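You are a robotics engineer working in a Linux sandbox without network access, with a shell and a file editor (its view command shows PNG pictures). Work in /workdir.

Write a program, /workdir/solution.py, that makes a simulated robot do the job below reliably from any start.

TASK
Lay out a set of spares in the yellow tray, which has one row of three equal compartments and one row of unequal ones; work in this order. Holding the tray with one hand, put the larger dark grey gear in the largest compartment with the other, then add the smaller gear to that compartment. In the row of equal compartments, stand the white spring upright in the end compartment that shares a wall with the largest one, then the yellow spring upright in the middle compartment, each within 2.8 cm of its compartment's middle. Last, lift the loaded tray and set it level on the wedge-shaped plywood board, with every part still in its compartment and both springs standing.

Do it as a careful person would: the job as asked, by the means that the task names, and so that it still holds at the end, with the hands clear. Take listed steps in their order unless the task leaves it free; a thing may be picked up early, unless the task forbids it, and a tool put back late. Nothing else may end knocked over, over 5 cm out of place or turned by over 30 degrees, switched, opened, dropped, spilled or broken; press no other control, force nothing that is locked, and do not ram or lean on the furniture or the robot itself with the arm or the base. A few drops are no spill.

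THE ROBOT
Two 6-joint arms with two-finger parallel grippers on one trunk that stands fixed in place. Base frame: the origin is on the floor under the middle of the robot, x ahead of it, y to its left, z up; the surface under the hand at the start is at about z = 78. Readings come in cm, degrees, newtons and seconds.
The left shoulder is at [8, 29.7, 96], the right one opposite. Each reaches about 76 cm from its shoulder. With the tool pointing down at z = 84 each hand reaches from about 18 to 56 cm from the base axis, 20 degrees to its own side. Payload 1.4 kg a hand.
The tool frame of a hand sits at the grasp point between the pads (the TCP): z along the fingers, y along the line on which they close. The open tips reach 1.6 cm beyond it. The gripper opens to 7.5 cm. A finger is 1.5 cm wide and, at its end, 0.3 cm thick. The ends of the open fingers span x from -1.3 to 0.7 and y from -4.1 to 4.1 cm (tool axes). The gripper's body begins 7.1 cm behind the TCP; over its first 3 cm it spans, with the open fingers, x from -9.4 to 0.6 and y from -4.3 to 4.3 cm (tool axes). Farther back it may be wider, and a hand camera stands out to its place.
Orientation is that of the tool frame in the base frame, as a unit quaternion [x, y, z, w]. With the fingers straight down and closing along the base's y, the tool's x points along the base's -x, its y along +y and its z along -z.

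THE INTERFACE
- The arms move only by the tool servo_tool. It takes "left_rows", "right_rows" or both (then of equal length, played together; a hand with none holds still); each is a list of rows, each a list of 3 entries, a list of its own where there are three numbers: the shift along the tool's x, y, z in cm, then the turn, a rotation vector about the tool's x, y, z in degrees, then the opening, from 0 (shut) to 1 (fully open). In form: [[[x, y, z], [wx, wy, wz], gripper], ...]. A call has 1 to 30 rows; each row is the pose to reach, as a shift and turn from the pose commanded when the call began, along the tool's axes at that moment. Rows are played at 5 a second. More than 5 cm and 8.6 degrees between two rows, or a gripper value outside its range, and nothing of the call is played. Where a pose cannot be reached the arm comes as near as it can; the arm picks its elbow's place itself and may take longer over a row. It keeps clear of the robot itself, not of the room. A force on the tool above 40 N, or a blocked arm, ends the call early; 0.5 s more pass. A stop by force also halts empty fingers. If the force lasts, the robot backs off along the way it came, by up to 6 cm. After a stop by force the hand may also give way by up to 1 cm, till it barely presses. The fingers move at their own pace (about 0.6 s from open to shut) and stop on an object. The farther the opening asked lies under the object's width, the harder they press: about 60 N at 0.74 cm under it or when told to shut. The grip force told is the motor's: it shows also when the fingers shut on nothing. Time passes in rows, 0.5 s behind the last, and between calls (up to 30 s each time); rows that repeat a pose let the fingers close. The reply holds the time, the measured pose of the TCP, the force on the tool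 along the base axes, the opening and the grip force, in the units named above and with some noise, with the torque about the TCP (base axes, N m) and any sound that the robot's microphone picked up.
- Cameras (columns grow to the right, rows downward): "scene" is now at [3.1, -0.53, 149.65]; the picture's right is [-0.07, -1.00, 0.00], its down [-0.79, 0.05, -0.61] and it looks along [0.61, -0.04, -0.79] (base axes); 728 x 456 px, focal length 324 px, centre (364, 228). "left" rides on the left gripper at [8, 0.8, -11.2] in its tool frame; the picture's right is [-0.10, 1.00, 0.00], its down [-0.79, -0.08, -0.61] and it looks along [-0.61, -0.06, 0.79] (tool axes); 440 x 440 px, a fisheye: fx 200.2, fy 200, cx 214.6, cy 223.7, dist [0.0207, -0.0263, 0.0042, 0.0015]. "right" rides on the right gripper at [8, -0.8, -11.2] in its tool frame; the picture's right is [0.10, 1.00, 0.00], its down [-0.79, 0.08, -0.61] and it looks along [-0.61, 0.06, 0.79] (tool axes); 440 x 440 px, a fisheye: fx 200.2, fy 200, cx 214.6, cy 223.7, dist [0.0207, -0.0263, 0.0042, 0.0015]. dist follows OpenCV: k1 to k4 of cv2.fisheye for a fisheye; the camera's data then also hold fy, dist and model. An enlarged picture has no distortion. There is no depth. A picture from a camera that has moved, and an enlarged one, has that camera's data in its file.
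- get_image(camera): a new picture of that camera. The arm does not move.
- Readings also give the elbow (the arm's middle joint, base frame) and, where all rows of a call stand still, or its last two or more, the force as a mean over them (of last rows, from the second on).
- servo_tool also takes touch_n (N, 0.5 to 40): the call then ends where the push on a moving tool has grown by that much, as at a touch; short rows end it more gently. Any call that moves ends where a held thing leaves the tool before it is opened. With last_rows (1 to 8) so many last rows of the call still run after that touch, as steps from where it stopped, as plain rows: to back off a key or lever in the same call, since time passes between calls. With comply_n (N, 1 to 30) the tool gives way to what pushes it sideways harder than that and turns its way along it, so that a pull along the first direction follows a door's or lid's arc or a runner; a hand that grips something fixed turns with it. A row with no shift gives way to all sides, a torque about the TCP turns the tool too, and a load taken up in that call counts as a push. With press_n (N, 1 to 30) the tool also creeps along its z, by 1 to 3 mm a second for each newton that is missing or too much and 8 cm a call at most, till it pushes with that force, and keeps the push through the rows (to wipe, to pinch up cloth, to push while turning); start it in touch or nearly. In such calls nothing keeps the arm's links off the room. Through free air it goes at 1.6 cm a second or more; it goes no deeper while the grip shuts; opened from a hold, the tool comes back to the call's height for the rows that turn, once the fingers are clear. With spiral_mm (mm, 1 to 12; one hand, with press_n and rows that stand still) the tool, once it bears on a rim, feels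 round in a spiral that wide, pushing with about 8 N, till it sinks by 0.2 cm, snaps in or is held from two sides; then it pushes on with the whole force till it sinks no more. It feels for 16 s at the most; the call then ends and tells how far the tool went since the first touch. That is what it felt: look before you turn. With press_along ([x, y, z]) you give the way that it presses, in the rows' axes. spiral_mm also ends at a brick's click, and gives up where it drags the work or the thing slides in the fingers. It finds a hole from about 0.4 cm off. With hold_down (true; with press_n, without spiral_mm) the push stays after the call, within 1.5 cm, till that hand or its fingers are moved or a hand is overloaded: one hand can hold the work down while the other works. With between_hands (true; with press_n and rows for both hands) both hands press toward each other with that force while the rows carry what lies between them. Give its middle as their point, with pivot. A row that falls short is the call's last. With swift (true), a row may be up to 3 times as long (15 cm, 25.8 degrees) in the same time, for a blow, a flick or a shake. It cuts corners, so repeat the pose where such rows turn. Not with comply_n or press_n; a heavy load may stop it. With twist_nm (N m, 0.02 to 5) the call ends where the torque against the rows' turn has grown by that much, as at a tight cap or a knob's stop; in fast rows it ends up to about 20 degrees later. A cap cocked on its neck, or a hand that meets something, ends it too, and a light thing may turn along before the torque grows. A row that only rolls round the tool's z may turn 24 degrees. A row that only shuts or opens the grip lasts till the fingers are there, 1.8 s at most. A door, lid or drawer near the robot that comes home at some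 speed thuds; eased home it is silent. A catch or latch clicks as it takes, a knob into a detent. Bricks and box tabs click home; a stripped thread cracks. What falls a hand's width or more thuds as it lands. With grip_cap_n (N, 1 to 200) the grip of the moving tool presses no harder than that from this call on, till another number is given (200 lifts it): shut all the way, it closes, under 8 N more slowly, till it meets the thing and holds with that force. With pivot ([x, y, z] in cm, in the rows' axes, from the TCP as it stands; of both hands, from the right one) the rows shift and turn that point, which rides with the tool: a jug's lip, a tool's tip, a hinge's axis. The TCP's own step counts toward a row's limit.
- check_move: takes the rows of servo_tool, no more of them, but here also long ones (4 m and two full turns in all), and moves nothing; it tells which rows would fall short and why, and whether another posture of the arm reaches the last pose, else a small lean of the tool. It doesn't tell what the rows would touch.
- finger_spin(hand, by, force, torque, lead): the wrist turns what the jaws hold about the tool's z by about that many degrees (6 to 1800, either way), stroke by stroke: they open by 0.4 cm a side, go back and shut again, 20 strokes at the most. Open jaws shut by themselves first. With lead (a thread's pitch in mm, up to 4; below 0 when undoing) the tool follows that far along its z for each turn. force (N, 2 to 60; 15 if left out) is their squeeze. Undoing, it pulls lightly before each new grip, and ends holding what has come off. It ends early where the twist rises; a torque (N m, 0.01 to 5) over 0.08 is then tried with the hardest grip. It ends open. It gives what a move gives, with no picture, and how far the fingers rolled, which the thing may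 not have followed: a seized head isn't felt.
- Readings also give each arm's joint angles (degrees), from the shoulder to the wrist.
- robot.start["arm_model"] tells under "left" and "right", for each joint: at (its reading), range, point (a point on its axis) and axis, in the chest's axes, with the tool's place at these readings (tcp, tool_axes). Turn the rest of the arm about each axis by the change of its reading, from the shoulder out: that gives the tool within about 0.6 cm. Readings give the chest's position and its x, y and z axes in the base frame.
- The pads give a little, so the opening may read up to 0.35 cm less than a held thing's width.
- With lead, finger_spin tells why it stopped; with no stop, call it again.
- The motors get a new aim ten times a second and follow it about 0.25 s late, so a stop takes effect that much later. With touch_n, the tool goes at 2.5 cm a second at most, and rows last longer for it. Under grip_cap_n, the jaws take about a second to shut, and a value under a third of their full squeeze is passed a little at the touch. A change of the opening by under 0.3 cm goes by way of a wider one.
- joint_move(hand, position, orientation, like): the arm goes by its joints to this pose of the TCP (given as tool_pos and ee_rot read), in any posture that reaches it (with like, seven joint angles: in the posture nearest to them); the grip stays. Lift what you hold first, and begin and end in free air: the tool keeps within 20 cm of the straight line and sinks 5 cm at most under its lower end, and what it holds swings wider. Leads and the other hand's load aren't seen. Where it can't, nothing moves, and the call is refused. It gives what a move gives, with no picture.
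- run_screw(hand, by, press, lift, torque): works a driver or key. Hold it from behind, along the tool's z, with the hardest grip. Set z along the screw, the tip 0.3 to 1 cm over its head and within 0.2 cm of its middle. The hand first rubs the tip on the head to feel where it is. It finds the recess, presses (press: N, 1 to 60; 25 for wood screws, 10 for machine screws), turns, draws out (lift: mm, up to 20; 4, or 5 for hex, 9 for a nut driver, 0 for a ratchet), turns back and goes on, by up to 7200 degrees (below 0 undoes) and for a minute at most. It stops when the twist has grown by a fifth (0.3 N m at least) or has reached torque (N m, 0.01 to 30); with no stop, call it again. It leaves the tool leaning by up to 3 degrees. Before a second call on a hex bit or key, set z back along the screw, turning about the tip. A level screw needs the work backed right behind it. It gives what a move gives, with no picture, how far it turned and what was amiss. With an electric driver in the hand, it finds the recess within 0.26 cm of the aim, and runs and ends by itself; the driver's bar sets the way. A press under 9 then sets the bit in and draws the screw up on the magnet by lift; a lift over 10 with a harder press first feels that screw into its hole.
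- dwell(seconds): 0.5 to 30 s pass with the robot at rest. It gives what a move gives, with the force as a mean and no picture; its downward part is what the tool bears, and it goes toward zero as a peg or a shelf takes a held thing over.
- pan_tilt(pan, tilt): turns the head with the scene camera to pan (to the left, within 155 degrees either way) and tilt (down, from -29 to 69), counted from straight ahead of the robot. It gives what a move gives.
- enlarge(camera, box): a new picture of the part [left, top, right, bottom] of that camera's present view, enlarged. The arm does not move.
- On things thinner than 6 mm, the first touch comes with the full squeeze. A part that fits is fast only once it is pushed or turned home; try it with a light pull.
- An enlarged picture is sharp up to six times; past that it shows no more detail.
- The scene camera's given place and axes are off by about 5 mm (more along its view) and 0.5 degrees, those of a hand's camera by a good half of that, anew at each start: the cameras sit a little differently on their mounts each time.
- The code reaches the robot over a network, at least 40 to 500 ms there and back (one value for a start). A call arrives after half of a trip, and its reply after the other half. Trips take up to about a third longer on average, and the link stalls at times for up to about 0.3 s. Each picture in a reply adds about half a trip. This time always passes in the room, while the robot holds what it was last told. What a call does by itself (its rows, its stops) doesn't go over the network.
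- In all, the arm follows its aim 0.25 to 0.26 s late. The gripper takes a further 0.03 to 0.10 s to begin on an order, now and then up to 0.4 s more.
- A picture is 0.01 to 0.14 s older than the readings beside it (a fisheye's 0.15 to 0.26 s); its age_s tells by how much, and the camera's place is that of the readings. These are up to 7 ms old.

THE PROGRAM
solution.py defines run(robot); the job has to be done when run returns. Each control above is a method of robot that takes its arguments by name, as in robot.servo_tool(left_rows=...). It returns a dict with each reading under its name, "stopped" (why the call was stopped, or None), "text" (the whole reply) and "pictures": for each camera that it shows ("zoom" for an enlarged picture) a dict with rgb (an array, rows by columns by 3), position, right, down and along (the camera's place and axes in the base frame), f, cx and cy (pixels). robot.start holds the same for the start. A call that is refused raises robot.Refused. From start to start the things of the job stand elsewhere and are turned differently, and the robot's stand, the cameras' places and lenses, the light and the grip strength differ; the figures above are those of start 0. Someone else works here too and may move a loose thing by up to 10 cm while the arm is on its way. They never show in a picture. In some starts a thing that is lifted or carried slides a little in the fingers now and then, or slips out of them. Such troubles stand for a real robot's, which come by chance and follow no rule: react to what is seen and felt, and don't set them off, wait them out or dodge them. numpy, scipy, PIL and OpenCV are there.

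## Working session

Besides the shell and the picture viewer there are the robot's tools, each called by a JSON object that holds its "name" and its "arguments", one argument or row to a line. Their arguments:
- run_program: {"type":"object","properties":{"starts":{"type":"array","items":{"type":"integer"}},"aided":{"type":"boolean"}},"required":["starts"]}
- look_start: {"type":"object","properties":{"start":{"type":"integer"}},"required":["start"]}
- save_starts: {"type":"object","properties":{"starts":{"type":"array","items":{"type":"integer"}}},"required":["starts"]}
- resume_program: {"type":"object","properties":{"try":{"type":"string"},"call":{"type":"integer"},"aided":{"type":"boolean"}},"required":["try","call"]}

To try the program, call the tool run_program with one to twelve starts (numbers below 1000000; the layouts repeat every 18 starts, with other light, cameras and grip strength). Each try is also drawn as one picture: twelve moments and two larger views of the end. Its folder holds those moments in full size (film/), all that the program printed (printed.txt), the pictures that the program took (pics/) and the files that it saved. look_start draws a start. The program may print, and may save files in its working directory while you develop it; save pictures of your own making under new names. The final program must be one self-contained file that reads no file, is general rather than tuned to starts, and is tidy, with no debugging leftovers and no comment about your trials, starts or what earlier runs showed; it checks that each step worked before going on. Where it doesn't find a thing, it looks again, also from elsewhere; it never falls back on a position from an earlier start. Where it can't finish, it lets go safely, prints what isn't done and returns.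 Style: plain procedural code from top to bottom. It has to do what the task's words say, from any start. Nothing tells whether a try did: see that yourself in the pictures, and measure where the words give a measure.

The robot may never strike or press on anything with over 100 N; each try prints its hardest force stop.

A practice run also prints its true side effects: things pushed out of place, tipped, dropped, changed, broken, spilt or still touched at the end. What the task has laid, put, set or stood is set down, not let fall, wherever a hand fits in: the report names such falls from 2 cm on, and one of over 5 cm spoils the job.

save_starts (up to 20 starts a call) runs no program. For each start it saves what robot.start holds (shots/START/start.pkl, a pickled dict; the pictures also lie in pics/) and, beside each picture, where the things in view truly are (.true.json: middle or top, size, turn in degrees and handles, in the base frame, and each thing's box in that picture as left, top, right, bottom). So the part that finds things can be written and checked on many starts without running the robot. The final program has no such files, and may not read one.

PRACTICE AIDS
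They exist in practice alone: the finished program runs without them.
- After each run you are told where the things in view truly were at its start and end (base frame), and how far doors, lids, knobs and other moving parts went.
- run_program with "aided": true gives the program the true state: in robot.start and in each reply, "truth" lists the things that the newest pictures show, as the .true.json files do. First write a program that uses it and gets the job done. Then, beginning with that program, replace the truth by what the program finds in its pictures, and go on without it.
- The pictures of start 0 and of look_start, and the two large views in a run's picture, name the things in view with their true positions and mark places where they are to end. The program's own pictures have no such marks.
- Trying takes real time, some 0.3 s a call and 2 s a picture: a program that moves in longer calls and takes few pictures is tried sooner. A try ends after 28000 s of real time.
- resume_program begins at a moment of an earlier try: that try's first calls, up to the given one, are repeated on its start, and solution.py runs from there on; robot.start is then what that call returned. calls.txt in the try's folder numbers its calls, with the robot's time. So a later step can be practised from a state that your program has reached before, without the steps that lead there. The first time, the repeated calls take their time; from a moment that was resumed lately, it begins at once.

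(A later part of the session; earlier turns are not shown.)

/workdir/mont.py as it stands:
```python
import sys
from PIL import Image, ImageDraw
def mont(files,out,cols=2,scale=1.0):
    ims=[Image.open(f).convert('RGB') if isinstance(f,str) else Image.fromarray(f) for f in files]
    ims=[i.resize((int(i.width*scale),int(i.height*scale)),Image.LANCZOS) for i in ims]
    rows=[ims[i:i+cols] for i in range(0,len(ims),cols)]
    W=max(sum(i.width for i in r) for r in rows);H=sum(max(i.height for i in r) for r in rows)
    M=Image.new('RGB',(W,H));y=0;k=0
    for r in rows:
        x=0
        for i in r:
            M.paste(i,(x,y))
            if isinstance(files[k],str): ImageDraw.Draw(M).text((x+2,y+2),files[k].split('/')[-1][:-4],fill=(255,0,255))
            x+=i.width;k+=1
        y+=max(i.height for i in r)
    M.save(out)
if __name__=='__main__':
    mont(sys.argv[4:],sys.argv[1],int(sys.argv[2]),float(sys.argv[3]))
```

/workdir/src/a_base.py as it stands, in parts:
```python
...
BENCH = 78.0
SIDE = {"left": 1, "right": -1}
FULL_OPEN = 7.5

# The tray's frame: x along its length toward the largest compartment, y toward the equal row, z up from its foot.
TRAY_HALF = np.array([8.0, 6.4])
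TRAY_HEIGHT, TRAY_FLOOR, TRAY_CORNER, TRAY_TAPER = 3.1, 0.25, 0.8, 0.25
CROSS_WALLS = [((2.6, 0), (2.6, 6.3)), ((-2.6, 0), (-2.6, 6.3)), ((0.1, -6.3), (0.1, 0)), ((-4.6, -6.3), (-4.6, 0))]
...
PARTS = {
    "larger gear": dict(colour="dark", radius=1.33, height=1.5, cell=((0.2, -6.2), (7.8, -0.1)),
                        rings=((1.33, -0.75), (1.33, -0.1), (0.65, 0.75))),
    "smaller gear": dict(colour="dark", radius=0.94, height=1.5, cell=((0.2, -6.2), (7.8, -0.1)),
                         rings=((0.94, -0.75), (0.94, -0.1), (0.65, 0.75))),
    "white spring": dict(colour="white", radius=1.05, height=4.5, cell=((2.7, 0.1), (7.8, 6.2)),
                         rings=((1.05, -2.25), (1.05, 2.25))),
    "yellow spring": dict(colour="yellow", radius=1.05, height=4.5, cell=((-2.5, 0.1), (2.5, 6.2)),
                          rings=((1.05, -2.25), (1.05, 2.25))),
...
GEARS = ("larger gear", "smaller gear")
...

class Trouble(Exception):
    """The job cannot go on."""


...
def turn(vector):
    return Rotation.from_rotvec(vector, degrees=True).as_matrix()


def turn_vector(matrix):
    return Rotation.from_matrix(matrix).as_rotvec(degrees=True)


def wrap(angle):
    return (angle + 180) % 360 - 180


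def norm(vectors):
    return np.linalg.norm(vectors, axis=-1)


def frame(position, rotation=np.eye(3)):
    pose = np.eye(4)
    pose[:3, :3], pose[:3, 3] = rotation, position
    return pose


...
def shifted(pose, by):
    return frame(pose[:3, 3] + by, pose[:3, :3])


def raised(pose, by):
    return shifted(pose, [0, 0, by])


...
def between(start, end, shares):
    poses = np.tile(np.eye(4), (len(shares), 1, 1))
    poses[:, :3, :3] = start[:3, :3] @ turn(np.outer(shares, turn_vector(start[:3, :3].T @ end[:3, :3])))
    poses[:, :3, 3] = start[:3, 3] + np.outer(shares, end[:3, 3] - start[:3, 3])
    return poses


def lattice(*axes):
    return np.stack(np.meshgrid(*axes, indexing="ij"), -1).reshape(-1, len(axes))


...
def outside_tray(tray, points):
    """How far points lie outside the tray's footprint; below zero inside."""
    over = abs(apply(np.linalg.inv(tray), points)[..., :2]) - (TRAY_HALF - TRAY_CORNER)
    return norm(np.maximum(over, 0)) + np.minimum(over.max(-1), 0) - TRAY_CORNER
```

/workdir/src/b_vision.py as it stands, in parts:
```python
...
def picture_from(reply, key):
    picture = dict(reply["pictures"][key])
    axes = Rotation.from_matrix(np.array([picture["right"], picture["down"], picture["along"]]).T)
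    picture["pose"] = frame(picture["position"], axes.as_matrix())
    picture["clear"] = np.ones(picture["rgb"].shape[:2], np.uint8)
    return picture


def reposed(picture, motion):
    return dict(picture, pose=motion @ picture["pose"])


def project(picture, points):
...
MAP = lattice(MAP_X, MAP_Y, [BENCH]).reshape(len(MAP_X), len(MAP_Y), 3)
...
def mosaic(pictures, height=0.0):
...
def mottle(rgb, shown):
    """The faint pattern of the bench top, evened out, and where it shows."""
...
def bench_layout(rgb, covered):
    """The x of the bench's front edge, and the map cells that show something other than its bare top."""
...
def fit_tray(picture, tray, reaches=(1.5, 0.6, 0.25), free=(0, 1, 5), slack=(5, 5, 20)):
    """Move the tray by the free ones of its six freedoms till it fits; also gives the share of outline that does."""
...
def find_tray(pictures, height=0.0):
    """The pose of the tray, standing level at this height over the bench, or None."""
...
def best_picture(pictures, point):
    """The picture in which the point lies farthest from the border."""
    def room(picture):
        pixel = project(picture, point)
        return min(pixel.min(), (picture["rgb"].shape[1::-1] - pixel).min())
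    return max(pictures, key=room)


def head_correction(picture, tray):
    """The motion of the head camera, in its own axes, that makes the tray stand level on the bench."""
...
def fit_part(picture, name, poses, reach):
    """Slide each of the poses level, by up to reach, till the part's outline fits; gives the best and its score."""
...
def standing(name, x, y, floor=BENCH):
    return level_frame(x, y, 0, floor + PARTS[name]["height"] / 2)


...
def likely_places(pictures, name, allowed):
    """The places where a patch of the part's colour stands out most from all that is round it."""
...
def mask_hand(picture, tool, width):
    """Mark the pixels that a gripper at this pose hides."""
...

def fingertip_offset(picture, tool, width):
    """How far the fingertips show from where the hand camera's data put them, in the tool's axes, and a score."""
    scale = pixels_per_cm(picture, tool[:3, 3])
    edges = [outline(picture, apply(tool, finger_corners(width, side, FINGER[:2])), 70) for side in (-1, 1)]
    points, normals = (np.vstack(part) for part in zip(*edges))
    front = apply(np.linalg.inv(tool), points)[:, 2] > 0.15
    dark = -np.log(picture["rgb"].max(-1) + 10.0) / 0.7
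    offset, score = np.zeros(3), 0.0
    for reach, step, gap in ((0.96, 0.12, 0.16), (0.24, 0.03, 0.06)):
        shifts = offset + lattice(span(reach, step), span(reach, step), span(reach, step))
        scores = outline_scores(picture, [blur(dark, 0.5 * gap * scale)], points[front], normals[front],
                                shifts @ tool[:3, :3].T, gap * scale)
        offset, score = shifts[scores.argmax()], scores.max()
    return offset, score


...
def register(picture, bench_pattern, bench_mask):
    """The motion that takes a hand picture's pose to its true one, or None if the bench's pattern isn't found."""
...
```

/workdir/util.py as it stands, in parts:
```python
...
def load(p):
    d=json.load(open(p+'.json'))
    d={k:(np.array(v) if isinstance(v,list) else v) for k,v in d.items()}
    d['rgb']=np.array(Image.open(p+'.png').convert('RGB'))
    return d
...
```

```bash
cd /workdir && python3 - <<'E'
import pickle
for s in range(18):
    st=pickle.load(open(f'shots/{s}/start.pkl','rb'))
    print(s,st['chest position'],st['chest axes'][0],st['left_tool_pos'],st['right_tool_pos'])
print(st['arm_model']['left'])
E
cat > src/c_motion.py <<'E'


# ---------------------------------------------------------------- the arms

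def new_arm(start, hand):
    """An arm's geometry and all that is kept track of for it."""
    model, chest = start["arm_model"][hand], np.array(start["chest position"])
    points, axes = model["point"] + chest, np.array(model["axis"])
    wrist = points[6] + axes[6] * ((points[5] - points[6]) @ axes[6])
    outward = np.cross(axes[1], [0, 0, 1])
    links = np.array([points[3] - points[1], points[4] - points[3], wrist - points[4]])
    leans = np.degrees(np.arctan2(links @ outward, links[:, 2]))
    limits = np.delete(np.array(model["range"], float), 2, 0)
    limits[2, 0] = LEAST_ELBOW_BEND
    return dict(hand=hand, base=np.r_[points[0, :2], points[1, 2]], step=(points[1] - points[0]) @ outward,
                lengths=norm(links), zero=wrap(np.diff(np.r_[0, leans]) - np.array(model["at"])[[1, 3, 4]]),
                wrist=np.array(model["tool_axes"]) @ (wrist - model["tcp"] - chest), sense=axes[0, 2], limits=limits,
                lag=np.outer([-1, 1], JOINT_LAG), shift=np.zeros(3), twist=np.zeros(3), tip_offset=None,
                opening=FULL_OPEN, holds=None, in_hand=None, parked=False)


def joints_for(arm, poses):
    rotation = poses[..., :3, :3]
    wrist = poses[..., :3, 3] + rotation @ arm["wrist"] - arm["base"]
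    azimuth = np.arctan2(wrist[..., 1], wrist[..., 0])
    outward = np.stack([np.cos(azimuth), np.sin(azimuth), 0 * azimuth], -1)
    sideways = np.einsum("...i,...ij->j...", np.cross([0, 0, 1], outward), rotation)
    pitch = np.arctan2((rotation[..., 2] * outward).sum(-1), rotation[..., 2, 2]) % (2 * np.pi)
    upper, fore, last = arm["lengths"]
    out = norm(wrist[..., :2]) - arm["step"] - last * np.sin(pitch)
    up = wrist[..., 2] - last * np.cos(pitch)
    bend = np.arccos(np.clip((out ** 2 + up ** 2 - upper ** 2 - fore ** 2) / (2 * upper * fore), -1, 1))
    lift = np.arctan2(out, up) - np.arctan2(fore * np.sin(bend), upper + fore * np.cos(bend))
    swing, roll = np.arcsin(np.clip(sideways[2], -1, 1)), np.arctan2(-sideways[0], sideways[1])
    sense = arm["sense"]
    angles = np.stack([sense * azimuth, lift, bend, pitch - lift - bend, np.pi / 2 - sense * swing, -sense * roll], -1)
    return np.degrees(angles) - np.r_[0, arm["zero"], 0, 0]


def pose_for(arm, joints):
    sense, leans = arm["sense"], np.cumsum(joints[1:4] + arm["zero"])
    spin = turn([0, 0, sense * joints[0]])
    rotation = spin @ turn([0, leans[2], 0]) @ turn([sense * (joints[4] - 90), 0, 0]) @ turn([0, 0, sense * joints[5]])
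    out, up = arm["lengths"] @ np.sin(np.radians(leans)), arm["lengths"] @ np.cos(np.radians(leans))
    return frame(arm["base"] + spin @ [arm["step"] + out, 0, up] - rotation @ arm["wrist"], rotation)


def joint_room(arm, poses):
    """How many degrees are left to the nearest joint limit at each pose."""
    joints = joints_for(arm, poses)
    return np.minimum(joints - arm["limits"][:, 0], arm["limits"][:, 1] - joints).min(-1)


def azimuth_of(arm, points):
    return np.degrees(np.arctan2(points[..., 1] - arm["base"][1], points[..., 0] - arm["base"][0]))


def tool_pose(position, heading, tilt):
    """The tool with its fingers closing level, pointing down and by tilt toward the heading."""
    return frame(position, turn([0, 0, heading]) @ turn([0, 180 - tilt, 0]))


def corrected(arm, pose, sense=1):
    """From a pose as the motors read it to the pose on the map, or back with sense -1."""
    twist = turn([0, 0, azimuth_of(arm, pose[:3, 3])]) @ arm["twist"]
    return frame(pose[:3, 3] + sense * arm["shift"], turn(sense * twist) @ pose[:3, :3])


def hand_pose(arm):
    return corrected(arm, arm["read"])


def take_readings(world, reply):
    for hand in SIDE:
        world[hand]["read"] = frame(reply[f"{hand}_tool_pos"], Rotation.from_quat(reply[f"{hand}_ee_rot"]).as_matrix())
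        world[hand]["width"] = reply[f"{hand}_gripper_width"]
    return reply


def send(world, arm, aims, **options):
    """Play commanded poses as rows."""
    for first in range(0, len(aims), 30):
        steps = np.linalg.inv(arm["aim"]) @ np.array(aims[first:first + 30])
        rows = [[step[:3, 3].tolist(), turn_vector(step[:3, :3]).tolist(), float(arm["opening"] / FULL_OPEN)]
                for step in steps]
        reply = take_readings(world, world["robot"].servo_tool(**{f"{arm['hand']}_rows": rows}, **options))
        arm["aim"], arm["parked"] = arm["aim"] @ steps[-1], False
        if reply["stopped"]:
            arm["aim"] = arm["read"]
            raise Mishap(f"the {arm['hand']} hand was stopped: {reply['stopped']}")


def follow(world, arm, poses, learn=True):
    """Follow poses on the map, a row each. Each joint is led by as much as friction holds it back."""
    before = joints_for(arm, arm["read"])
    wanted = joints_for(arm, np.array([corrected(arm, pose, -1) for pose in poses]))
    lead, aims = joints_for(arm, arm["aim"]) - before, []
    for joints, step in zip(wanted, np.diff(np.vstack([before, wanted]), axis=0)):
        lead = np.clip(lead + 8 * step, *arm["lag"])
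        last, aim = aims[-1] if aims else arm["aim"], pose_for(arm, joints + lead)
        count = int(max(np.array(apart(last, aim)) / (4.8, 8.3))) + 1
        aims.extend(between(last, aim, np.arange(1, count + 1) / count))
    send(world, arm, aims + 2 * aims[-1:])
    after = joints_for(arm, arm["read"])
    for lag, usual in zip(arm["lag"], np.outer([-1, 1], JOINT_LAG)):
        dragged = learn & (lead == lag) & (abs(after - before) > 0.3)
        lag[dragged] = np.clip(wanted[-1] + lead - after, usual - 1.5, usual + 1.5)[dragged]
    arm["lag"].sort(0)


def paced(poses, speed):
    """A path taken at about this speed in cm/s, starting and ending softly, as one pose a row."""
    lengths = [max(distance, angle / 1.7, 1e-6) for distance, angle in map(apart, poses[:-1], poses[1:])]
    ends = np.r_[0, np.cumsum(lengths)]
    count = int(ends[-1] / (speed / 5)) + 2
    strides = np.minimum(np.minimum(np.arange(count), np.arange(count)[::-1]) + 1, 3)
    reached = np.cumsum(strides) / strides.sum() * ends[-1]
    pieces = np.minimum(np.searchsorted(ends, reached), len(lengths)) - 1
    return [between(poses[i], poses[i + 1], [(at - ends[i]) / lengths[i]])[0] for i, at in zip(pieces, reached)]


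def move(world, arm, target, speed=8.0, trims=0, learn=True):
    """Go straight to a pose on the map, then make up for what is missing, at most trims times."""
    follow(world, arm, paced([hand_pose(arm), target], speed), learn)
    for _ in range(trims):
        if close_to(hand_pose(arm), target, 0.13, 1.0):
            break
        follow(world, arm, [target], learn)


def set_fingers(world, arm, opening, force=200):
    arm["opening"] = min(opening, FULL_OPEN)
    send(world, arm, [arm["aim"]] * 3, grip_cap_n=force)


def swing(world, arm, pose):
    """Go by the joints through free air, which also makes the commanded pose known exactly."""
    reply = take_readings(world, world["robot"].joint_move(
        hand=arm["hand"], position=pose[:3, 3].tolist(), like=np.insert(joints_for(arm, pose), 2, 0).tolist(),
        orientation=Rotation.from_matrix(pose[:3, :3]).as_quat().tolist()))
    arm["aim"], arm["parked"] = arm["read"] if reply["stopped"] else pose, False
    if reply["stopped"]:
        raise Mishap(f"the {arm['hand']} arm was stopped: {reply['stopped']}")


def rise(world, arm, height):
    """Go straight up to this height over the bench, or as far toward it as the arm reaches."""
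    pose = hand_pose(arm)
    for by in np.arange(BENCH + height - pose[2, 3], 0.5, -1):
        if joint_room(arm, raised(pose, by)) > -5:
            return move(world, arm, raised(pose, by))


def park(world, arm):
    """Take an empty hand out to its own side, clear of the bench and of the head camera's view."""
    if not arm["parked"]:
        side = SIDE[arm["hand"]]
        rise(world, arm, TRAVEL_HEIGHT)
        outward = turn([0, 0, azimuth_of(arm, arm["read"][:3, 3])])[:2, 0]
        drawn_in = tool_pose([*(arm["base"][:2] + 31 * outward), PARK_HEIGHT + BENCH], azimuth_of(arm, arm["read"][:3, 3]), 20)
        follow(world, arm, paced(route(arm, hand_pose(arm), drawn_in), 20))
        swing(world, arm, tool_pose([14, 60 * side, BENCH + PARK_HEIGHT], 75 * side, 20))
        arm["parked"] = True


def route(arm, start, end, bulge=0.0, count=14):
    """Poses from start to end, bowed out sideways by bulge, with the tool turning as the joints allow."""
    shares = np.linspace(0, 1, count)
    first, last = joints_for(arm, np.array([start, end]))
    way = end[:3, 3] - start[:3, 3]
    aside = np.cross([0, 0, bulge], way) / max(norm(way), 1)
    return np.array([frame(start[:3, 3] + share * way + np.sin(np.pi * share) * aside,
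                           pose_for(arm, first + share * (last - first))[:3, :3]) for share in shares])
E
python3 - <<'E'
s=open('/workdir/src/a_base.py').read()
s=s.replace('''FULL_OPEN = 7.5
''','''FULL_OPEN = 7.5
JOINT_LAG = np.array([0.22, 0.55, 0.6, 0.5, 0.25, 0.33])
LEAST_ELBOW_BEND = 33.0
TRAVEL_HEIGHT, PARK_HEIGHT = 9.0, 20.0
''').replace('''class Trouble(Exception):
    """The job cannot go on."""
''','''class Mishap(Exception):
    """A step went wrong; it may work after another look."""
''').replace('''def lattice(''','''def apart(first, second):
    """The distance and the angle between two poses."""
    return norm(first[:3, 3] - second[:3, 3]), norm(turn_vector(first[:3, :3].T @ second[:3, :3]))


def close_to(first, second, distance, angle):
    return all(np.array(apart(first, second)) < (distance, angle))


def lattice(''')
open('/workdir/src/a_base.py','w').write(s)
E
cat > src/z_debug.py <<'E'


# ---- debug shim (practice only)
import pickle as _pickle, traceback as _tb, time as _time, copy as _copy
_LOG = []
_NOW = dict(t=0, n=0, truth={})
def _slim(x, depth=0):
    if isinstance(x, dict):
        if 'robot' in x: return 'W'
        if 'lengths' in x: return x['hand']
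        if 'rgb' in x: return ('pic', x.get('n'))
        return {k: _slim(v) for k, v in x.items()}
    if isinstance(x, (list, tuple)): return [_slim(v) for v in x] if len(x) < 40 else 'long'
    if isinstance(x, np.ndarray): return x.copy() if x.size < 200 else 'big'
    if callable(x): return 'fn'
    return x
class _Spy:
    def __init__(self, robot):
        self._r = robot; self.start = robot.start; self.Refused = robot.Refused
        _LOG.append(dict(k='start', r={k: v for k, v in robot.start.items() if k != 'pictures'}))
    def __getattr__(self, name):
        def call(**kw):
            r = getattr(self._r, name)(**kw)
            _NOW['n'] += 1; _NOW['t'] = r.get('time_s', _NOW['t'])
            for p in (r.get('pictures') or {}).values(): p['n'] = _NOW['n']
            _LOG.append(dict(k='call', name=name, kw=kw, r=_copy.deepcopy(r), n=_NOW['n'], t=_NOW['t']))
            r.pop('truth', None)
            return r
        return call
def _state(w):
    s = {k: _copy.deepcopy(w.get(k)) for k in ('tray', 'parts', 'board', 'edge', 'head_fix')}
    for h in SIDE:
        if h in w and 'read' in w[h]: s[h] = _copy.deepcopy(w[h])
    return s
def _spy_on(name):
    f = globals()[name]
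    def g(*a, **kw):
        w = a[0] if a and isinstance(a[0], dict) and 'robot' in a[0] else None
        if w is not None: _NOW['world'] = w
        _LOG.append(dict(k='in', name=name, a=_slim(a), kw=_slim(kw), n=_NOW['n'], t=_NOW['t'], state=_state(w) if w else None))
        t0 = _time.process_time()
        try:
            r = f(*a, **kw)
        except Exception as e:
            _LOG.append(dict(k='err', name=name, e=repr(e), n=_NOW['n'], t=_NOW['t'])); raise
        _LOG.append(dict(k='out', name=name, a=_slim(a), r=_slim(r), n=_NOW['n'], t=_NOW['t'], cpu=_time.process_time() - t0, state=_state(w) if w else None,
                         pose=r['pose'].copy() if isinstance(r, dict) and 'rgb' in r else None))
        return r
    globals()[name] = g
for _n, _f in list(globals().items()):
    if callable(_f) and getattr(_f, '__code__', None) and not _n.startswith('_') and _n not in ('take_readings', 'send', 'follow', 'room', 'hand_room', 'other_arm') and (
            _f.__code__.co_varnames[:1] == ('world',) or _n in ('register', 'fit_part', 'fit_tray', 'fingertip_offset', 'find_tray', 'find_board')):
        _spy_on(_n)
_run = run
def run(robot):
    try:
        _run(_Spy(robot))
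    except Exception:
        print(_tb.format_exc()[-900:])
    finally:
        w = _NOW.get('world', {})
        _LOG.append(dict(k='end', world={k: v for k, v in w.items() if k != 'robot'}))
        _pickle.dump(_LOG, open('log.pkl', 'wb'))
E
cat > src/probe.py <<'E'


def head_look(world, point, focal):
    scene = world["scene"]
    size = np.array(scene["rgb"].shape[1::-1])
    half = size / 2 * scene["f"] / focal
    middle = np.clip(project(scene, np.asarray(point, float)), half, size - half)
    box = [int(edge) for edge in np.r_[middle - half, middle + half]]
    picture = picture_from(world["robot"].enlarge(camera="scene", box=box), "zoom")
    picture["pose"] = picture["pose"] @ world["head_fix"]
    for hand in SIDE:
        if not world[hand]["parked"]:
            mask_hand(picture, hand_pose(world[hand]), world[hand]["width"])
    return picture


def hand_look(world, arm):
    robot, hand = world["robot"], arm["hand"]
    if arm["tip_offset"] is None:
        zoom = picture_from(robot.enlarge(camera=hand, box=[140, 160, 290, 310]), "zoom")
        offset, score = fingertip_offset(zoom, arm["read"], arm["width"])
        arm["tip_offset"] = offset + [0, 0, 0.11]
    picture = picture_from(robot.get_image(camera=hand), hand)
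    picture["pose"] = hand_pose(arm) @ frame(-arm["tip_offset"]) @ np.linalg.inv(arm["read"]) @ picture["pose"]
    mask_hand(picture, hand_pose(arm), arm["width"])
    motion = register(picture, *world["mottle"])
    if motion is not None:
        seen, read = motion @ hand_pose(arm), arm["read"]
        arm["shift"] = seen[:3, 3] - read[:3, 3]
        arm["twist"] = turn_vector(seen[:3, :3] @ read[:3, :3].T) @ turn([0, 0, azimuth_of(arm, read[:3, 3])])
        picture = reposed(picture, motion)
    return picture


def over(world, arm, g):
    top = raised(g, BENCH + TRAVEL_HEIGHT - g[2, 3])
    if arm["parked"]:
        swing(world, arm, tool_pose([40, 30 * SIDE[arm["hand"]], BENCH + 14], 0, 20))
        hand_look(world, arm)
    rise(world, arm, TRAVEL_HEIGHT)
    follow(world, arm, paced(route(arm, hand_pose(arm), top), 15))
    hand_look(world, arm)
    move(world, arm, raised(g, 3.5), trims=1)
    hand_look(world, arm)
    move(world, arm, g, 4, trims=2)
    hand_look(world, arm)


def run(robot):
    np.set_printoptions(precision=2, suppress=True)
    world = dict(robot=robot, head_fix=np.eye(4), **{h: new_arm(robot.start, h) for h in SIDE})
    take_readings(world, robot.start)
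    L, R = world["left"], world["right"]
    for arm in (L, R):
        arm["aim"] = arm["read"]
        park(world, arm)
    robot.pan_tilt(pan=0, tilt=56)
    world["scene"] = picture_from(robot.get_image(camera="scene"), "scene")
    tiles = [head_look(world, [49, y, BENCH], 1000) for y in (46, -46, 0)]
    tray = find_tray(tiles)
    close = head_look(world, tray[:3, 3], 1900)
    world["head_fix"] = head_correction(close, tray)
    for p in tiles + [close]:
        p["pose"] = p["pose"] @ world["head_fix"]
    tray = world["tray"] = fit_tray(close, find_tray(tiles))[0]
    rgb, cov = mosaic(tiles)
    edge, odd = bench_layout(rgb, cov)
    world["mottle"] = mottle(rgb, cov & (MAP[..., 0] > edge + .5))
    parts = world["parts"] = {}
    for name in PARTS:
        pl = likely_places(tiles, name, (MAP[..., 0] > edge + .5) & (MAP[..., 0] < edge + 30) & (outside_tray(tray, MAP) > 0.5))
        parts[name] = max([fit_part(best_picture(tiles, np.r_[p, BENCH]), name, [standing(name, *p)], 1.2) for p in pl], key=lambda f: f[1])[0]
    # right pinches the end wall
    g = tray @ tool_pose([-7.85, -3, 1.3], -90, 20) @ frame([0, 0, -1.6])
    print('room', joint_room(R, g))
    swing(world, R, tool_pose([40, -30, BENCH + 14], 0, 20)); hand_look(world, R)
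    R["opening"] = 2.2
    over(world, R, g)
    set_fingers(world, R, 0)
    hand_look(world, R)
    for name, spot, h in (("smaller gear", (4.2, -3.4), 0.6), ("white spring", (5.15, 3.1), 3.1), ("yellow spring", (0, 3.1), 3.1)):
        if name == "white spring":
            set_fingers(world, R, 2.2); park(world, R)
        p = parts[name]
        depth = 1.25 if name in GEARS else 0.6
        if L["parked"]:
            swing(world, L, tool_pose([40, 30, BENCH + 14], 0, 20)); hand_look(world, L)
        L["opening"] = 4.5
        over(world, L, tool_pose([*p[:2, 3], BENCH + h], azimuth_of(L, p[:3, 3]), 22) @ frame([0, 0, -depth]))
        set_fingers(world, L, 0, 20)
        print(name, L["width"])
        hand_look(world, L)
        t = tray @ tool_pose([*spot, h + TRAY_FLOOR], -150 if name in GEARS else 180, 22) @ frame([0, 0, -depth])
        over(world, L, t)
        head_look(world, tray[:3, 3], 1900)
        set_fingers(world, L, L["width"] + 1.2)
        rise(world, L, TRAVEL_HEIGHT)
        hand_look(world, L)
        if name in GEARS:
            a = L["aim"]
            for dz in (0, -6):
                way = R["read"][:3, 3] - a[:3, 3]; way[2] = 0; d = norm(way); way /= d
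                rows = [[(a[:3, :3].T @ (way * k + [0, 0, dz])).tolist(), [0, 0, 0], L["opening"] / 7.5] for k in range(0, 12)]
                print(d, robot.check_move(left_rows=rows)["text"][:400])
    park(world, L)
    head_look(world, tray[:3, 3], 1900)
    g = tray @ tool_pose([-5.0, 0, 1.3], -180, 20) @ frame([0, 0, -1.6])
    g = tray @ tool_pose([-2.3, -6.25, 1.3], -180, 20) @ frame([0, 0, -1.6])
    print('room', joint_room(R, g))
    over(world, R, g)
    set_fingers(world, R, 0)
    hand_look(world, R)
    move(world, R, raised(g, 2.5), 3, trims=1)
    hand_look(world, R)
    head_look(world, tray[:3, 3], 1900)
    move(world, R, shifted(g, [0, -4, 2.5]), 5, trims=1)
    hand_look(world, R)
    move(world, R, shifted(g, [0, -4, -0.1]), 3)
    hand_look(world, R)
    set_fingers(world, R, 2.2)
    rise(world, R, TRAVEL_HEIGHT)
    hand_look(world, R)
    park(world, R)
    head_look(world, tray[:3, 3], 1900)
E
cat src/a_base.py src/b_vision.py src/c_motion.py src/probe.py src/z_debug.py > solution.py
```

```text
0 [0.01, -0.02, 96.01] [1.0, 0.0, 0.0] [30.54, 25.11, 100.21] [39.87, -29.89, 88.49]
1 [0.01, 0.02, 96.0] [1.0, -0.0002, 0.0] [26.63, 6.39, 100.24] [22.53, -49.93, 100.12]
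2 [0.0, 0.01, 96.01] [1.0, -0.0002, 0.0] [26.45, 7.31, 100.32] [23.64, -49.04, 100.08]
3 [0.0, 0.0, 96.0] [1.0, -0.0002, 0.0] [26.79, 5.72, 100.26] [23.78, -49.58, 100.05]
4 [-0.0, 0.01, 96.01] [1.0, -0.0002, 0.0] [29.32, 26.24, 100.22] [30.02, -39.59, 99.99]
5 [0.0, 0.01, 95.99] [1.0, -0.0002, 0.0] [25.57, 9.33, 100.24] [26.97, -45.45, 100.17]
6 [0.01, -0.02, 95.99] [1.0, 0.0, 0.0] [31.44, 44.72, 100.22] [39.76, -30.33, 88.42]
7 [0.01, -0.0, 96.01] [1.0, 0.0, 0.0] [30.33, 14.0, 100.26] [27.36, -44.69, 99.91]
8 [-0.0, -0.02, 96.02] [1.0, -0.0002, 0.0] [30.24, 25.53, 102.44] [29.92, -40.62, 99.93]
9 [0.0, -0.01, 96.0] [1.0, 0.0, 0.0] [29.51, 15.28, 100.29] [28.02, -43.77, 99.91]
10 [-0.01, 0.0, 96.0] [1.0, 0.0, 0.0] [30.03, 25.42, 100.18] [27.04, -2.16, 100.27]
11 [-0.01, 0.02, 95.99] [1.0, -0.0002, 0.0] [30.21, 14.24, 100.23] [27.99, -43.75, 100.05]
12 [0.0, 0.02, 96.02] [1.0, -0.0002, 0.0] [29.93, 14.62, 102.33] [26.03, -46.2, 102.74]
13 [0.01, 0.0, 96.01] [1.0, 0.0, 0.0] [30.76, 12.87, 100.31] [26.68, -45.46, 99.89]
14 [0.0, -0.0, 96.01] [1.0, -0.0002, 0.0] [32.54, 22.56, 100.22] [28.25, -43.25, 99.98]
15 [0.0, -0.01, 96.0] [1.0, -0.0002, 0.0] [25.64, 8.87, 100.26] [25.96, -46.75, 100.17]
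16 [-0.0, -0.01, 96.0] [1.0, -0.0002, 0.0] [29.37, 15.7, 100.28] [30.67, -12.85, 100.21]
17 [0.0, 0.01, 96.0] [1.0, -0.0002, 0.0] [32.28, 22.5, 100.19] [29.92, -39.6, 99.61]
{'at': [13.54, 9.84, 0.0, 88.93, 81.38, 89.66, 13.46], 'range': [[-148.0, 173.0], [-88.0, 118.0], [0.0, 0.0], [2.0, 175.0], [-88.0, 88.0], [2.0, 178.0], [-118.0, 118.0]], 'point': [[6.0, 30.0, -4.09], [7.94, 29.53, 0.0], [7.94, 29.53, 0.0], [12.33, 28.47, 26.01], [36.76, 22.59, 28.21], [40.58, 21.67, 20.8], [36.73, 22.58, 17.28]], 'axis': [[0.0, 0.0, -1.0], [0.2341, 0.9722, 0.0], [0.0, 0.0, 0.0], [0.2341, 0.9722, 0.0], [0.2341, 0.9722, 0.0], [0.9722, -0.2341, -0.0026], [0.0039, 0.0052, 1.0]], 'slides': [False, False, False, False, False, False, False], 'tcp': [32.28, 22.52, 4.19], 'tool_axes': [[-1.0, 0.0014, 0.0039], [0.0014, 1.0, -0.0052], [-0.0039, -0.0052, -1.0]]}
```

{"name": "run_program", "arguments": {
  "starts": [16],
  "aided": true
}}

```text
start 16: the program ran to its end; ended at 169 s after 135 calls; force stops 0; side effects: spring tipped; picture: runs/007_start16/film.png
truly, at the start (base frame, cm): pinion gear middle [37.3, -19.0, 78.7], turned -57.0 degrees; parts tray middle [45.5, 2.4, 79.5], turned 132.0 degrees; parts tray large compartment top [45.3, 7.4, 78.2], turned 132.0 degrees; pinion gear middle [58.6, 27.6, 78.7], turned -7.0 degrees; shock spring middle [55.7, 20.3, 80.2], turned 141.0 degrees; parts tray top [45.5, 2.4, 78.4], turned 132.0 degrees; shock spring middle [45.5, 16.0, 80.2], turned -78.0 degrees; plywood offcut middle [52.9, -33.4, 78.4], turned -171.0 degrees; insulating tape middle [46.0, 37.4, 78.9], turned -90.0 degrees
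truly, at the end (base frame, cm): pinion gear middle [37.3, -19.0, 78.7], turned -57.0 degrees; parts tray middle [40.9, -4.8, 79.5], turned 129.0 degrees; parts tray large compartment top [40.9, 0.3, 78.2], turned 129.0 degrees; pinion gear middle [52.9, 34.7, 78.7], turned -5.0 degrees; shock spring middle [36.3, -1.9, 80.6], turned 99.0 degrees; parts tray top [40.9, -4.8, 78.4], turned 129.0 degrees; shock spring middle [36.8, -7.0, 80.8], turned -105.0 degrees; plywood offcut middle [52.9, -33.4, 78.4], turned -171.0 degrees; marker pen middle [42.0, -83.0, 78.9], turned -70.0 degrees; insulating tape middle [46.0, 37.4, 78.9], turned -90.0 degrees
truly, parts that move: rear left body pad turns from -12 (shut) to 12 (open) degrees: -0 at the start, -0 to -0 on the way, -0 at the end; rear left wheel hub turns from 0 (shut) to 360 (open) degrees: 0 at the start, 0 to 0 on the way, 0 at the end; front left wheel hub turns from 0 (shut) to 360 (open) degrees: -0 at the start, -0 to -0 on the way, -0 at the end; front left steering knuckle turns from -18 (shut) to 18 (open) degrees: 0 at the start, 0 to 0 on the way, 0 at the end; motor fan rotor turns from 0 (shut) to 360 (open) degrees: 0 at the start, 0 to 0 on the way, 0 at the end
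room 12.943136363118008
smaller gear 0.0
12.241257810354524 left hand would fall short: row 4, 5, 6, 7, 8, 9, 10, 11, 12 (row 4: the arm would meet the other arm; short by 0.8 cm and 0.0 degrees; no clear posture reaches the last pose from here)
12.241257810354524 left hand would fall short: row 2, 3, 4, 5, 6, 7, 8, 9, 10, 11, 12 (row 2: the arm would meet the other arm; short by 0.4 cm and 0.0 degrees; no clear posture reaches the last pose from here)
white spring 2.3
yellow spring 1.98
room -19.21816722272635
```

View /workdir/runs/007_start16/film.png

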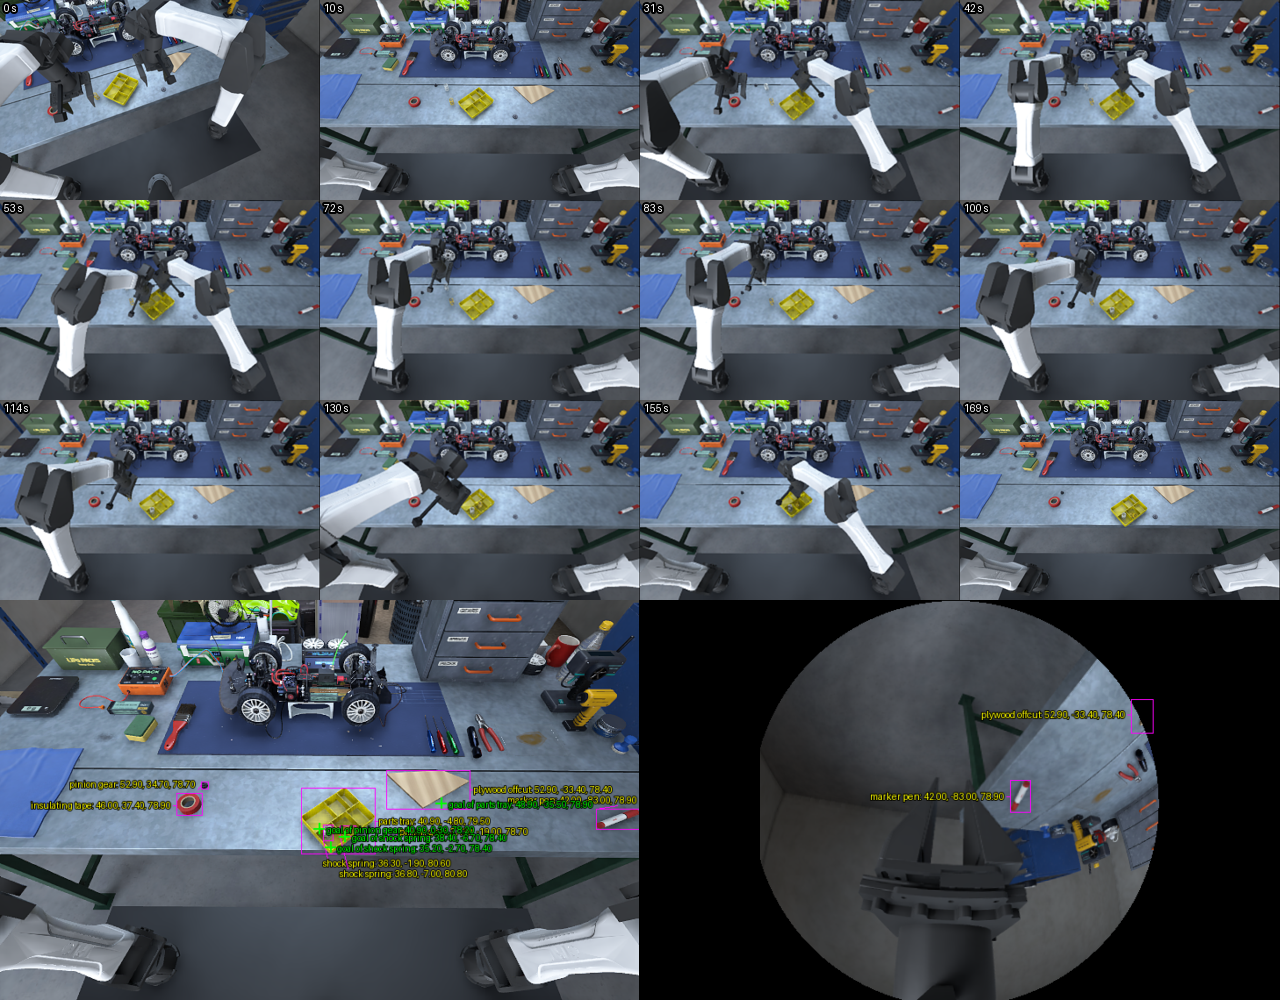

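```bash
cd /workdir && cat > lg.py <<'E'
import pickle,glob,numpy as np,cv2
from mont import mont
np.set_printoptions(precision=2,suppress=True,linewidth=200)
def load(run):
    d=sorted(glob.glob(f'/workdir/runs/*{run}'))[-1]
    return pickle.load(open(d+'/log.pkl','rb'))
def pics(L):
    return {e['n']:list(e['r']['pictures'].values())[0] for e in L if e['k']=='call' and e['r'].get('pictures')}
E
python3 - <<'E'
from lg import *
L=load('007_start16');P=pics(L)
last=set()
for e in L:
    if e['k']=='in' and e['name'] in('set_fingers',): print(e['n'],e['t'],e['name'],e['a'][1:])
    if e['k']=='call':
        r=e['r']
        if 'grip_cap_n' in e['kw']:
            h='left' if 'left_rows' in e['kw'] else 'right';print('     w',r[h+'_gripper_width'],r[h+'_finger_force'])
        for k in r:
            if 'sound' in k or 'heard' in k: print(e['n'],k,r[k])
        for t in r.get('truth',[]):
            if 'centre' in t and any(w in t['name'] for w in('tray','gear','spring','plyw')):
                k=(t['name'][-6:],tuple(t['centre']),t['yaw'],t['tilt'])
                if k not in last: print('   ',e['n'],e['t'],e['name'],*k)
                last.add(k)
print(list(P))
E
```

```text
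    1 2.4 servo_tool n gear (37.3, -19.0, 78.7) -57.0 0
    1 2.4 servo_tool s tray (45.5, 2.4, 79.5) 132.0 0
    1 2.4 servo_tool n gear (58.6, 27.6, 78.7) -7.0 0
    1 2.4 servo_tool spring (55.7, 20.3, 80.2) 141.0 0
    1 2.4 servo_tool spring (45.5, 16.0, 80.2) -78.0 0
    1 2.4 servo_tool offcut (52.9, -33.4, 78.4) -171.0 0
    16 20.6 servo_tool s tray (44.8, 1.8, 79.5) 130.0 0
22 26.9 set_fingers ['right', 0]
     w 0.26 51.4
    23 28.6 servo_tool s tray (44.5, 1.8, 79.8) 132.0 2
    25 30.6 joint_move s tray (44.4, 1.8, 79.8) 132.0 2
    30 36.1 servo_tool n gear (52.9, 34.7, 78.7) -5.0 0
33 38.7 set_fingers ['left', 0, 20]
     w 0.0 31.4
46 55.0 set_fingers ['left', 1.2]
     w 1.22 0.0
    47 56.9 servo_tool s tray (44.5, 1.9, 79.9) 132.0 2
51 58.8 set_fingers ['right', 2.2]
     w 2.24 0.1
    52 60.7 servo_tool s tray (44.5, 1.9, 79.5) 132.0 0
64 78.1 set_fingers ['left', 0, 20]
     w 2.3 19.3
    65 80.8 servo_tool spring (55.8, 20.5, 80.3) 141.0 0
    67 83.2 servo_tool spring (55.3, 20.6, 85.6) 141.0 2
    68 86.0 servo_tool spring (40.2, 5.2, 86.0) 104.0 0
    70 88.0 servo_tool spring (39.5, 4.2, 84.6) 103.0 0
    73 91.8 servo_tool spring (39.4, 4.4, 81.0) 104.0 0
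    74 93.0 servo_tool spring (39.8, 4.1, 81.2) 104.0 0
    75 94.2 servo_tool spring (39.6, 4.2, 81.0) 104.0 0
77 94.2 set_fingers ['left', 3.5]
     w 3.49 0.1
    78 96.0 servo_tool spring (39.6, 4.3, 80.6) 104.0 0
89 108.8 set_fingers ['left', 0, 20]
     w 1.98 19.4
    90 111.7 servo_tool spring (45.5, 16.0, 80.3) -78.0 0
    92 113.9 servo_tool spring (44.8, 16.3, 85.4) -78.0 2
    93 116.2 servo_tool spring (43.3, 1.0, 85.4) -106.0 1
    95 118.2 servo_tool spring (42.9, 0.5, 83.9) -107.0 0
    96 119.3 servo_tool spring (42.8, 0.4, 83.8) -107.0 0
    98 122.1 servo_tool spring (42.7, 0.5, 80.7) -107.0 0
    99 123.3 servo_tool spring (43.0, 0.3, 80.7) -107.0 0
    100 124.5 servo_tool spring (43.1, 0.2, 80.7) -107.0 1
102 124.5 set_fingers ['left', 3.1799999999999997]
     w 3.2 0.1
    103 126.1 servo_tool spring (43.2, 0.2, 80.6) -107.0 0
    113 140.9 servo_tool spring (41.8, 0.5, 80.6) -108.0 0
    114 142.1 servo_tool s tray (44.4, 1.8, 79.5) 132.0 0
    114 142.1 servo_tool spring (39.5, 4.2, 80.6) 103.0 0
    114 142.1 servo_tool spring (41.6, 0.4, 80.6) -109.0 0
    116 145.5 servo_tool s tray (44.5, 1.8, 79.5) 132.0 0
    116 145.5 servo_tool spring (39.6, 4.2, 80.6) 103.0 0
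    116 145.5 servo_tool spring (41.7, 0.4, 80.6) -108.0 0
    117 146.6 servo_tool s tray (45.7, 2.8, 79.5) 131.0 0
    117 146.6 servo_tool spring (40.8, 5.2, 80.6) 103.0 0
    117 146.6 servo_tool spring (42.9, 1.4, 80.6) -109.0 0
119 147.8 set_fingers ['right', 0]
     w 0.1 50.6
    120 149.6 servo_tool s tray (46.3, 3.2, 79.5) 132.0 0
    120 149.6 servo_tool spring (41.4, 5.6, 80.6) 103.0 0
    120 149.6 servo_tool spring (43.6, 1.8, 80.6) -109.0 0
    122 153.0 servo_tool s tray (46.1, 2.9, 79.5) 132.0 0
    122 153.0 servo_tool spring (41.1, 5.4, 80.6) 103.0 0
    122 153.0 servo_tool spring (43.3, 1.6, 80.6) -109.0 0
    123 154.2 servo_tool s tray (46.0, 2.9, 79.5) 132.0 0
    126 156.8 servo_tool s tray (47.6, 0.9, 79.6) 132.0 0
    126 156.8 servo_tool spring (42.6, 3.3, 80.7) 104.0 0
    126 156.8 servo_tool spring (44.8, -0.5, 80.7) -109.0 0
    127 158.0 servo_tool s tray (47.4, 0.5, 79.5) 133.0 0
    127 158.0 servo_tool spring (42.5, 2.9, 80.6) 104.0 0
    127 158.0 servo_tool spring (44.7, -0.9, 80.6) -108.0 0
    129 161.0 servo_tool s tray (48.6, 1.2, 79.5) 133.0 0
    129 161.0 servo_tool spring (43.6, 3.6, 80.6) 104.0 0
    129 161.0 servo_tool spring (45.8, -0.2, 80.6) -108.0 0
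130 161.0 set_fingers ['right', 2.2]
     w 2.21 0.9
    131 162.8 servo_tool spring (43.7, 3.6, 80.6) 104.0 0
    131 162.8 servo_tool spring (45.9, -0.2, 80.6) -108.0 0
    133 166.9 servo_tool s tray (40.9, -4.8, 79.5) 129.0 0
    133 166.9 servo_tool spring (36.3, -1.9, 80.6) 99.0 0
    133 166.9 servo_tool spring (36.8, -7.0, 80.8) -105.0 39
[6, 7, 8, 9, 10, 12, 13, 15, 18, 22, 24, 26, 27, 29, 31, 33, 35, 38, 41, 45, 46, 49, 57, 60, 64, 66, 69, 72, 76, 77, 80, 82, 85, 89, 91, 94, 97, 101, 102, 105, 108, 110, 112, 115, 119, 121, 124, 125, 128, 130, 132, 135]
```

```bash
cd /workdir && cat >> lg.py <<'E'
def code(g,parts=('a_base','b_vision','c_motion','d_look','e_plan','f_steps')):
    import os
    exec(''.join(open(f'/workdir/src/{p}.py').read() for p in parts if os.path.exists(f'/workdir/src/{p}.py')),g)
E
cat > an1.py <<'E'
from lg import *;import sys
code(globals())
L=load(sys.argv[1]);a,b=int(sys.argv[2]),int(sys.argv[3])
for e in L:
    if not a<=e.get('n',-1)<=b: continue
    if e['k']=='out' and e['name']=='hand_look':
        A=e['state'][e['a'][1]];print(e['n'],'look',e['a'][1][0],ok,A['shift'],A['twist'],'q',joints_for(A,A['read']).round(0))
    if e['k']=='out' and e['name']=='register': ok=e['r'] is not None
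    if e['k']=='out' and e['name']=='move':
        A=e['state'][e['a'][1]];t=e['a'][2];h=hand_pose(A)
        print(e['n'],'  move z%.1f'%t[2,3],h[:3,3]-t[:3,3],turn_vector(h[:3,:3]@t[:3,:3].T),'lead',joints_for(A,A['aim'])-joints_for(A,A['read']))
E
python3 an1.py 007_start16 0 105
```

```text
13 look r True [ 0.42 -0.38  0.27] [ 3.19 -2.6  -0.32] q [ -0.   7. 110.  42.  90.  -0.]
15 look r True [2.15 0.3  2.97] [ 2.52 -7.22 -0.76] q [ 32.  71.  21.  73.  90. -11.]
17   move z84.3 [-0.28 -0.36 -0.47] [-0.65  1.5   0.31] lead [ 0.    0.41  0.12 -0.19  0.35 -0.07]
18 look r True [ 0.55 -0.44 -0.1 ] [ 2.5  -2.16 -0.91] q [ 32.  71.  32.  67.  88. -11.]
21   move z80.8 [-0.16  0.07 -0.45] [-0.3   0.53  0.18] lead [ 0.01 -1.71  0.93 -0.67  0.1   0.33]
22 look r True [ 0.55 -0.65 -0.06] [ 2.52 -1.62 -0.66] q [ 32.  68.  39.  56.  89. -11.]
24 look r True [ 0.51 -0.57 -0.04] [ 2.63 -1.84 -0.51] q [ 32.  67.  40.  56.  88. -10.]
27 look l True [ 0.65 -0.28 -0.3 ] [ 0.42  2.16 -0.41] q [ -0.   7. 110.  42.  90.   0.]
29 look l True [ 0.71 -0.22 -0.38] [ 0.55  2.71 -0.34] q [ 3. 47. 63. 46. 90.  0.]
30   move z83.3 [ 0.01 -0.04 -0.06] [-0.15  0.21  0.15] lead [ 0.18  0.54  0.59 -0.49 -0.28  0.14]
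31 look l True [ 0.68 -0.21 -0.37] [ 0.54  2.74 -0.4 ] q [ 3. 49. 69. 38. 89.  0.]
32   move z79.8 [ 0.03 -0.    0.13] [-0.11 -0.12 -0.25] lead [ 0.22  0.68  0.6  -0.51  0.16 -0.18]
33 look l True [ 0.7  -0.26 -0.38] [ 0.49  2.63 -0.41] q [ 3. 51. 73. 31. 89.  0.]
35 look l True [ 0.7  -0.26 -0.34] [ 0.47  2.64 -0.42] q [ 3. 51. 73. 31. 90. -0.]
36   move z87.0 [-0.02 -0.02 -0.54] [0.02 0.58 0.  ] lead [ 0.06 -1.26 -0.11  0.09 -0.28  0.  ]
38 look l True [ 0.84  0.35 -0.52] [ 0.81  2.67 -0.4 ] q [30. 29. 93. 33. 94. 11.]
40   move z83.5 [-0.58  0.84  0.83] [ 0.68  0.87 -0.1 ] lead [ 0.76  3.84  1.57 -4.31  0.58  1.05]
41 look l True [ 0.87  0.38 -0.41] [ 0.86  2.56 -0.41] q [30. 31. 97. 30. 94. 12.]
44   move z80.0 [0.04 0.45 1.4 ] [ 0.25 -0.12  0.07] lead [ 0.67  3.95  1.57 -4.36  0.35  0.84]
45 look l True [ 0.91  0.42 -0.42] [ 0.8   2.61 -0.48] q [31. 34. 99. 23. 94. 12.]
48   move z87.0 [-0.66  0.52  1.87] [0.44 0.63 0.07] lead [ 0.36  1.56  2.03 -4.13  0.47  0.87]
49 look l True [ 0.77  0.24 -0.51] [ 0.81  2.64 -0.62] q [31. 27. 92. 38. 94. 12.]
53   move z87.0 [-0.43 -0.35 -0.63] [-0.62  1.01 -0.01] lead [ 0.02  1.72 -4.8   2.39  0.08 -0.06]
57 look l True [ 0.72 -0.29 -0.38] [ 0.61  2.65 -0.58] q [11. 42. 70. 45. 89.  0.]
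59   move z85.2 [-0.78  0.18  0.01] [0.22 1.97 0.09] lead [ 0.35  2.12  2.44 -4.38  0.41  0.8 ]
60 look l True [ 0.74 -0.27 -0.37] [ 0.57  2.76 -0.59] q [11. 43. 74. 40. 89.  0.]
63   move z81.7 [-0.47  0.21  0.64] [0.19 1.05 0.22] lead [ 0.39  2.81  2.35 -4.27  0.37  0.76]
64 look l True [ 0.72 -0.22 -0.39] [ 0.52  2.72 -0.61] q [11. 45. 78. 33. 90.  1.]
66 look l True [ 0.7  -0.26 -0.39] [ 0.58  2.65 -0.61] q [11. 45. 79. 33. 90.  1.]
67   move z87.0 [-0.42  0.2   0.51] [0.29 1.74 0.03] lead [ 0.42  0.51  3.18 -4.6   0.45  0.8 ]
69 look l True [ 0.97  0.51 -0.53] [ 0.88  2.61 -0.27] q [ 36.  23. 100.  34.  86. -10.]
71   move z85.4 [-0.72  0.64  0.86] [0.94 0.87 0.16] lead [ 0.24  3.74  2.03 -4.9  -0.1   0.84]
72 look l True [ 0.9   0.35 -0.48] [ 1.04  2.62 -0.54] q [ 38.  24. 101.  31.  86.  -9.]
75   move z81.9 [-0.66  0.54  0.88] [0.74 0.69 0.07] lead [ 0.27  3.93  1.21 -4.51 -0.04  0.77]
76 look l True [ 0.94  0.37 -0.48] [ 0.94  2.6  -0.56] q [ 37.  28. 105.  24.  85.  -9.]
79   move z87.0 [-0.64  0.48  0.79] [ 1.07  1.17 -0.14] lead [ 0.45  1.9   1.78 -4.44  0.35  0.95]
80 look l True [ 0.93  0.41 -0.55] [ 0.9   2.52 -0.49] q [ 37.  23. 100.  36.  85.  -9.]
82 look l True [ 0.69 -0.04 -0.37] [ 0.64  2.36 -0.71] q [ 20.  22. 100.  34.  89.   1.]
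84   move z85.2 [-0.75  0.36  0.61] [0.52 1.35 0.17] lead [ 0.6   3.18  2.31 -4.79  0.54  0.54]
85 look l True [ 0.69 -0.02 -0.34] [ 0.62  2.42 -0.61] q [ 20.  24. 104.  30.  90.   1.]
88   move z81.7 [-0.67  0.24  0.93] [0.37 1.07 0.13] lead [ 0.48  3.68  1.67 -4.99  0.08  1.03]
89 look l True [ 0.77  0.06 -0.34] [ 0.72  2.55 -0.59] q [ 20.  27. 107.  23.  90.   1.]
91 look l True [ 0.73  0.01 -0.31] [ 0.65  2.42 -0.66] q [ 20.  27. 107.  22.  89.   1.]
92   move z87.0 [-0.64  0.25  0.84] [ 0.53  1.46 -0.17] lead [ 0.53  1.78  2.11 -4.59  0.38  0.97]
94 look l True [ 1.05  0.51 -0.48] [ 0.96  2.59 -0.27] q [38. 35. 82. 40. 86. -8.]
96   move z85.4 [-0.7   0.52  0.75] [0.75 1.   0.2 ] lead [ 0.43  3.4   1.96 -4.46  0.21  0.82]
97 look l True [ 0.98  0.44 -0.52] [ 1.01  2.65 -0.46] q [39. 35. 85. 37. 86. -8.]
100   move z81.9 [-0.43  0.29  1.11] [0.32 0.24 0.1 ] lead [ 0.35  3.81  0.58 -4.01  0.1   0.67]
101 look l True [ 0.99  0.46 -0.52] [ 0.86  2.83 -0.57] q [39. 38. 89. 30. 86. -8.]
104   move z87.0 [-0.5   0.37  0.64] [ 1.12  1.27 -0.15] lead [ 0.47  1.2   2.21 -4.44  0.33  0.76]
105 look l True [ 1.02  0.48 -0.61] [ 0.91  2.72 -0.41] q [39. 34. 83. 41. 86. -8.]
```

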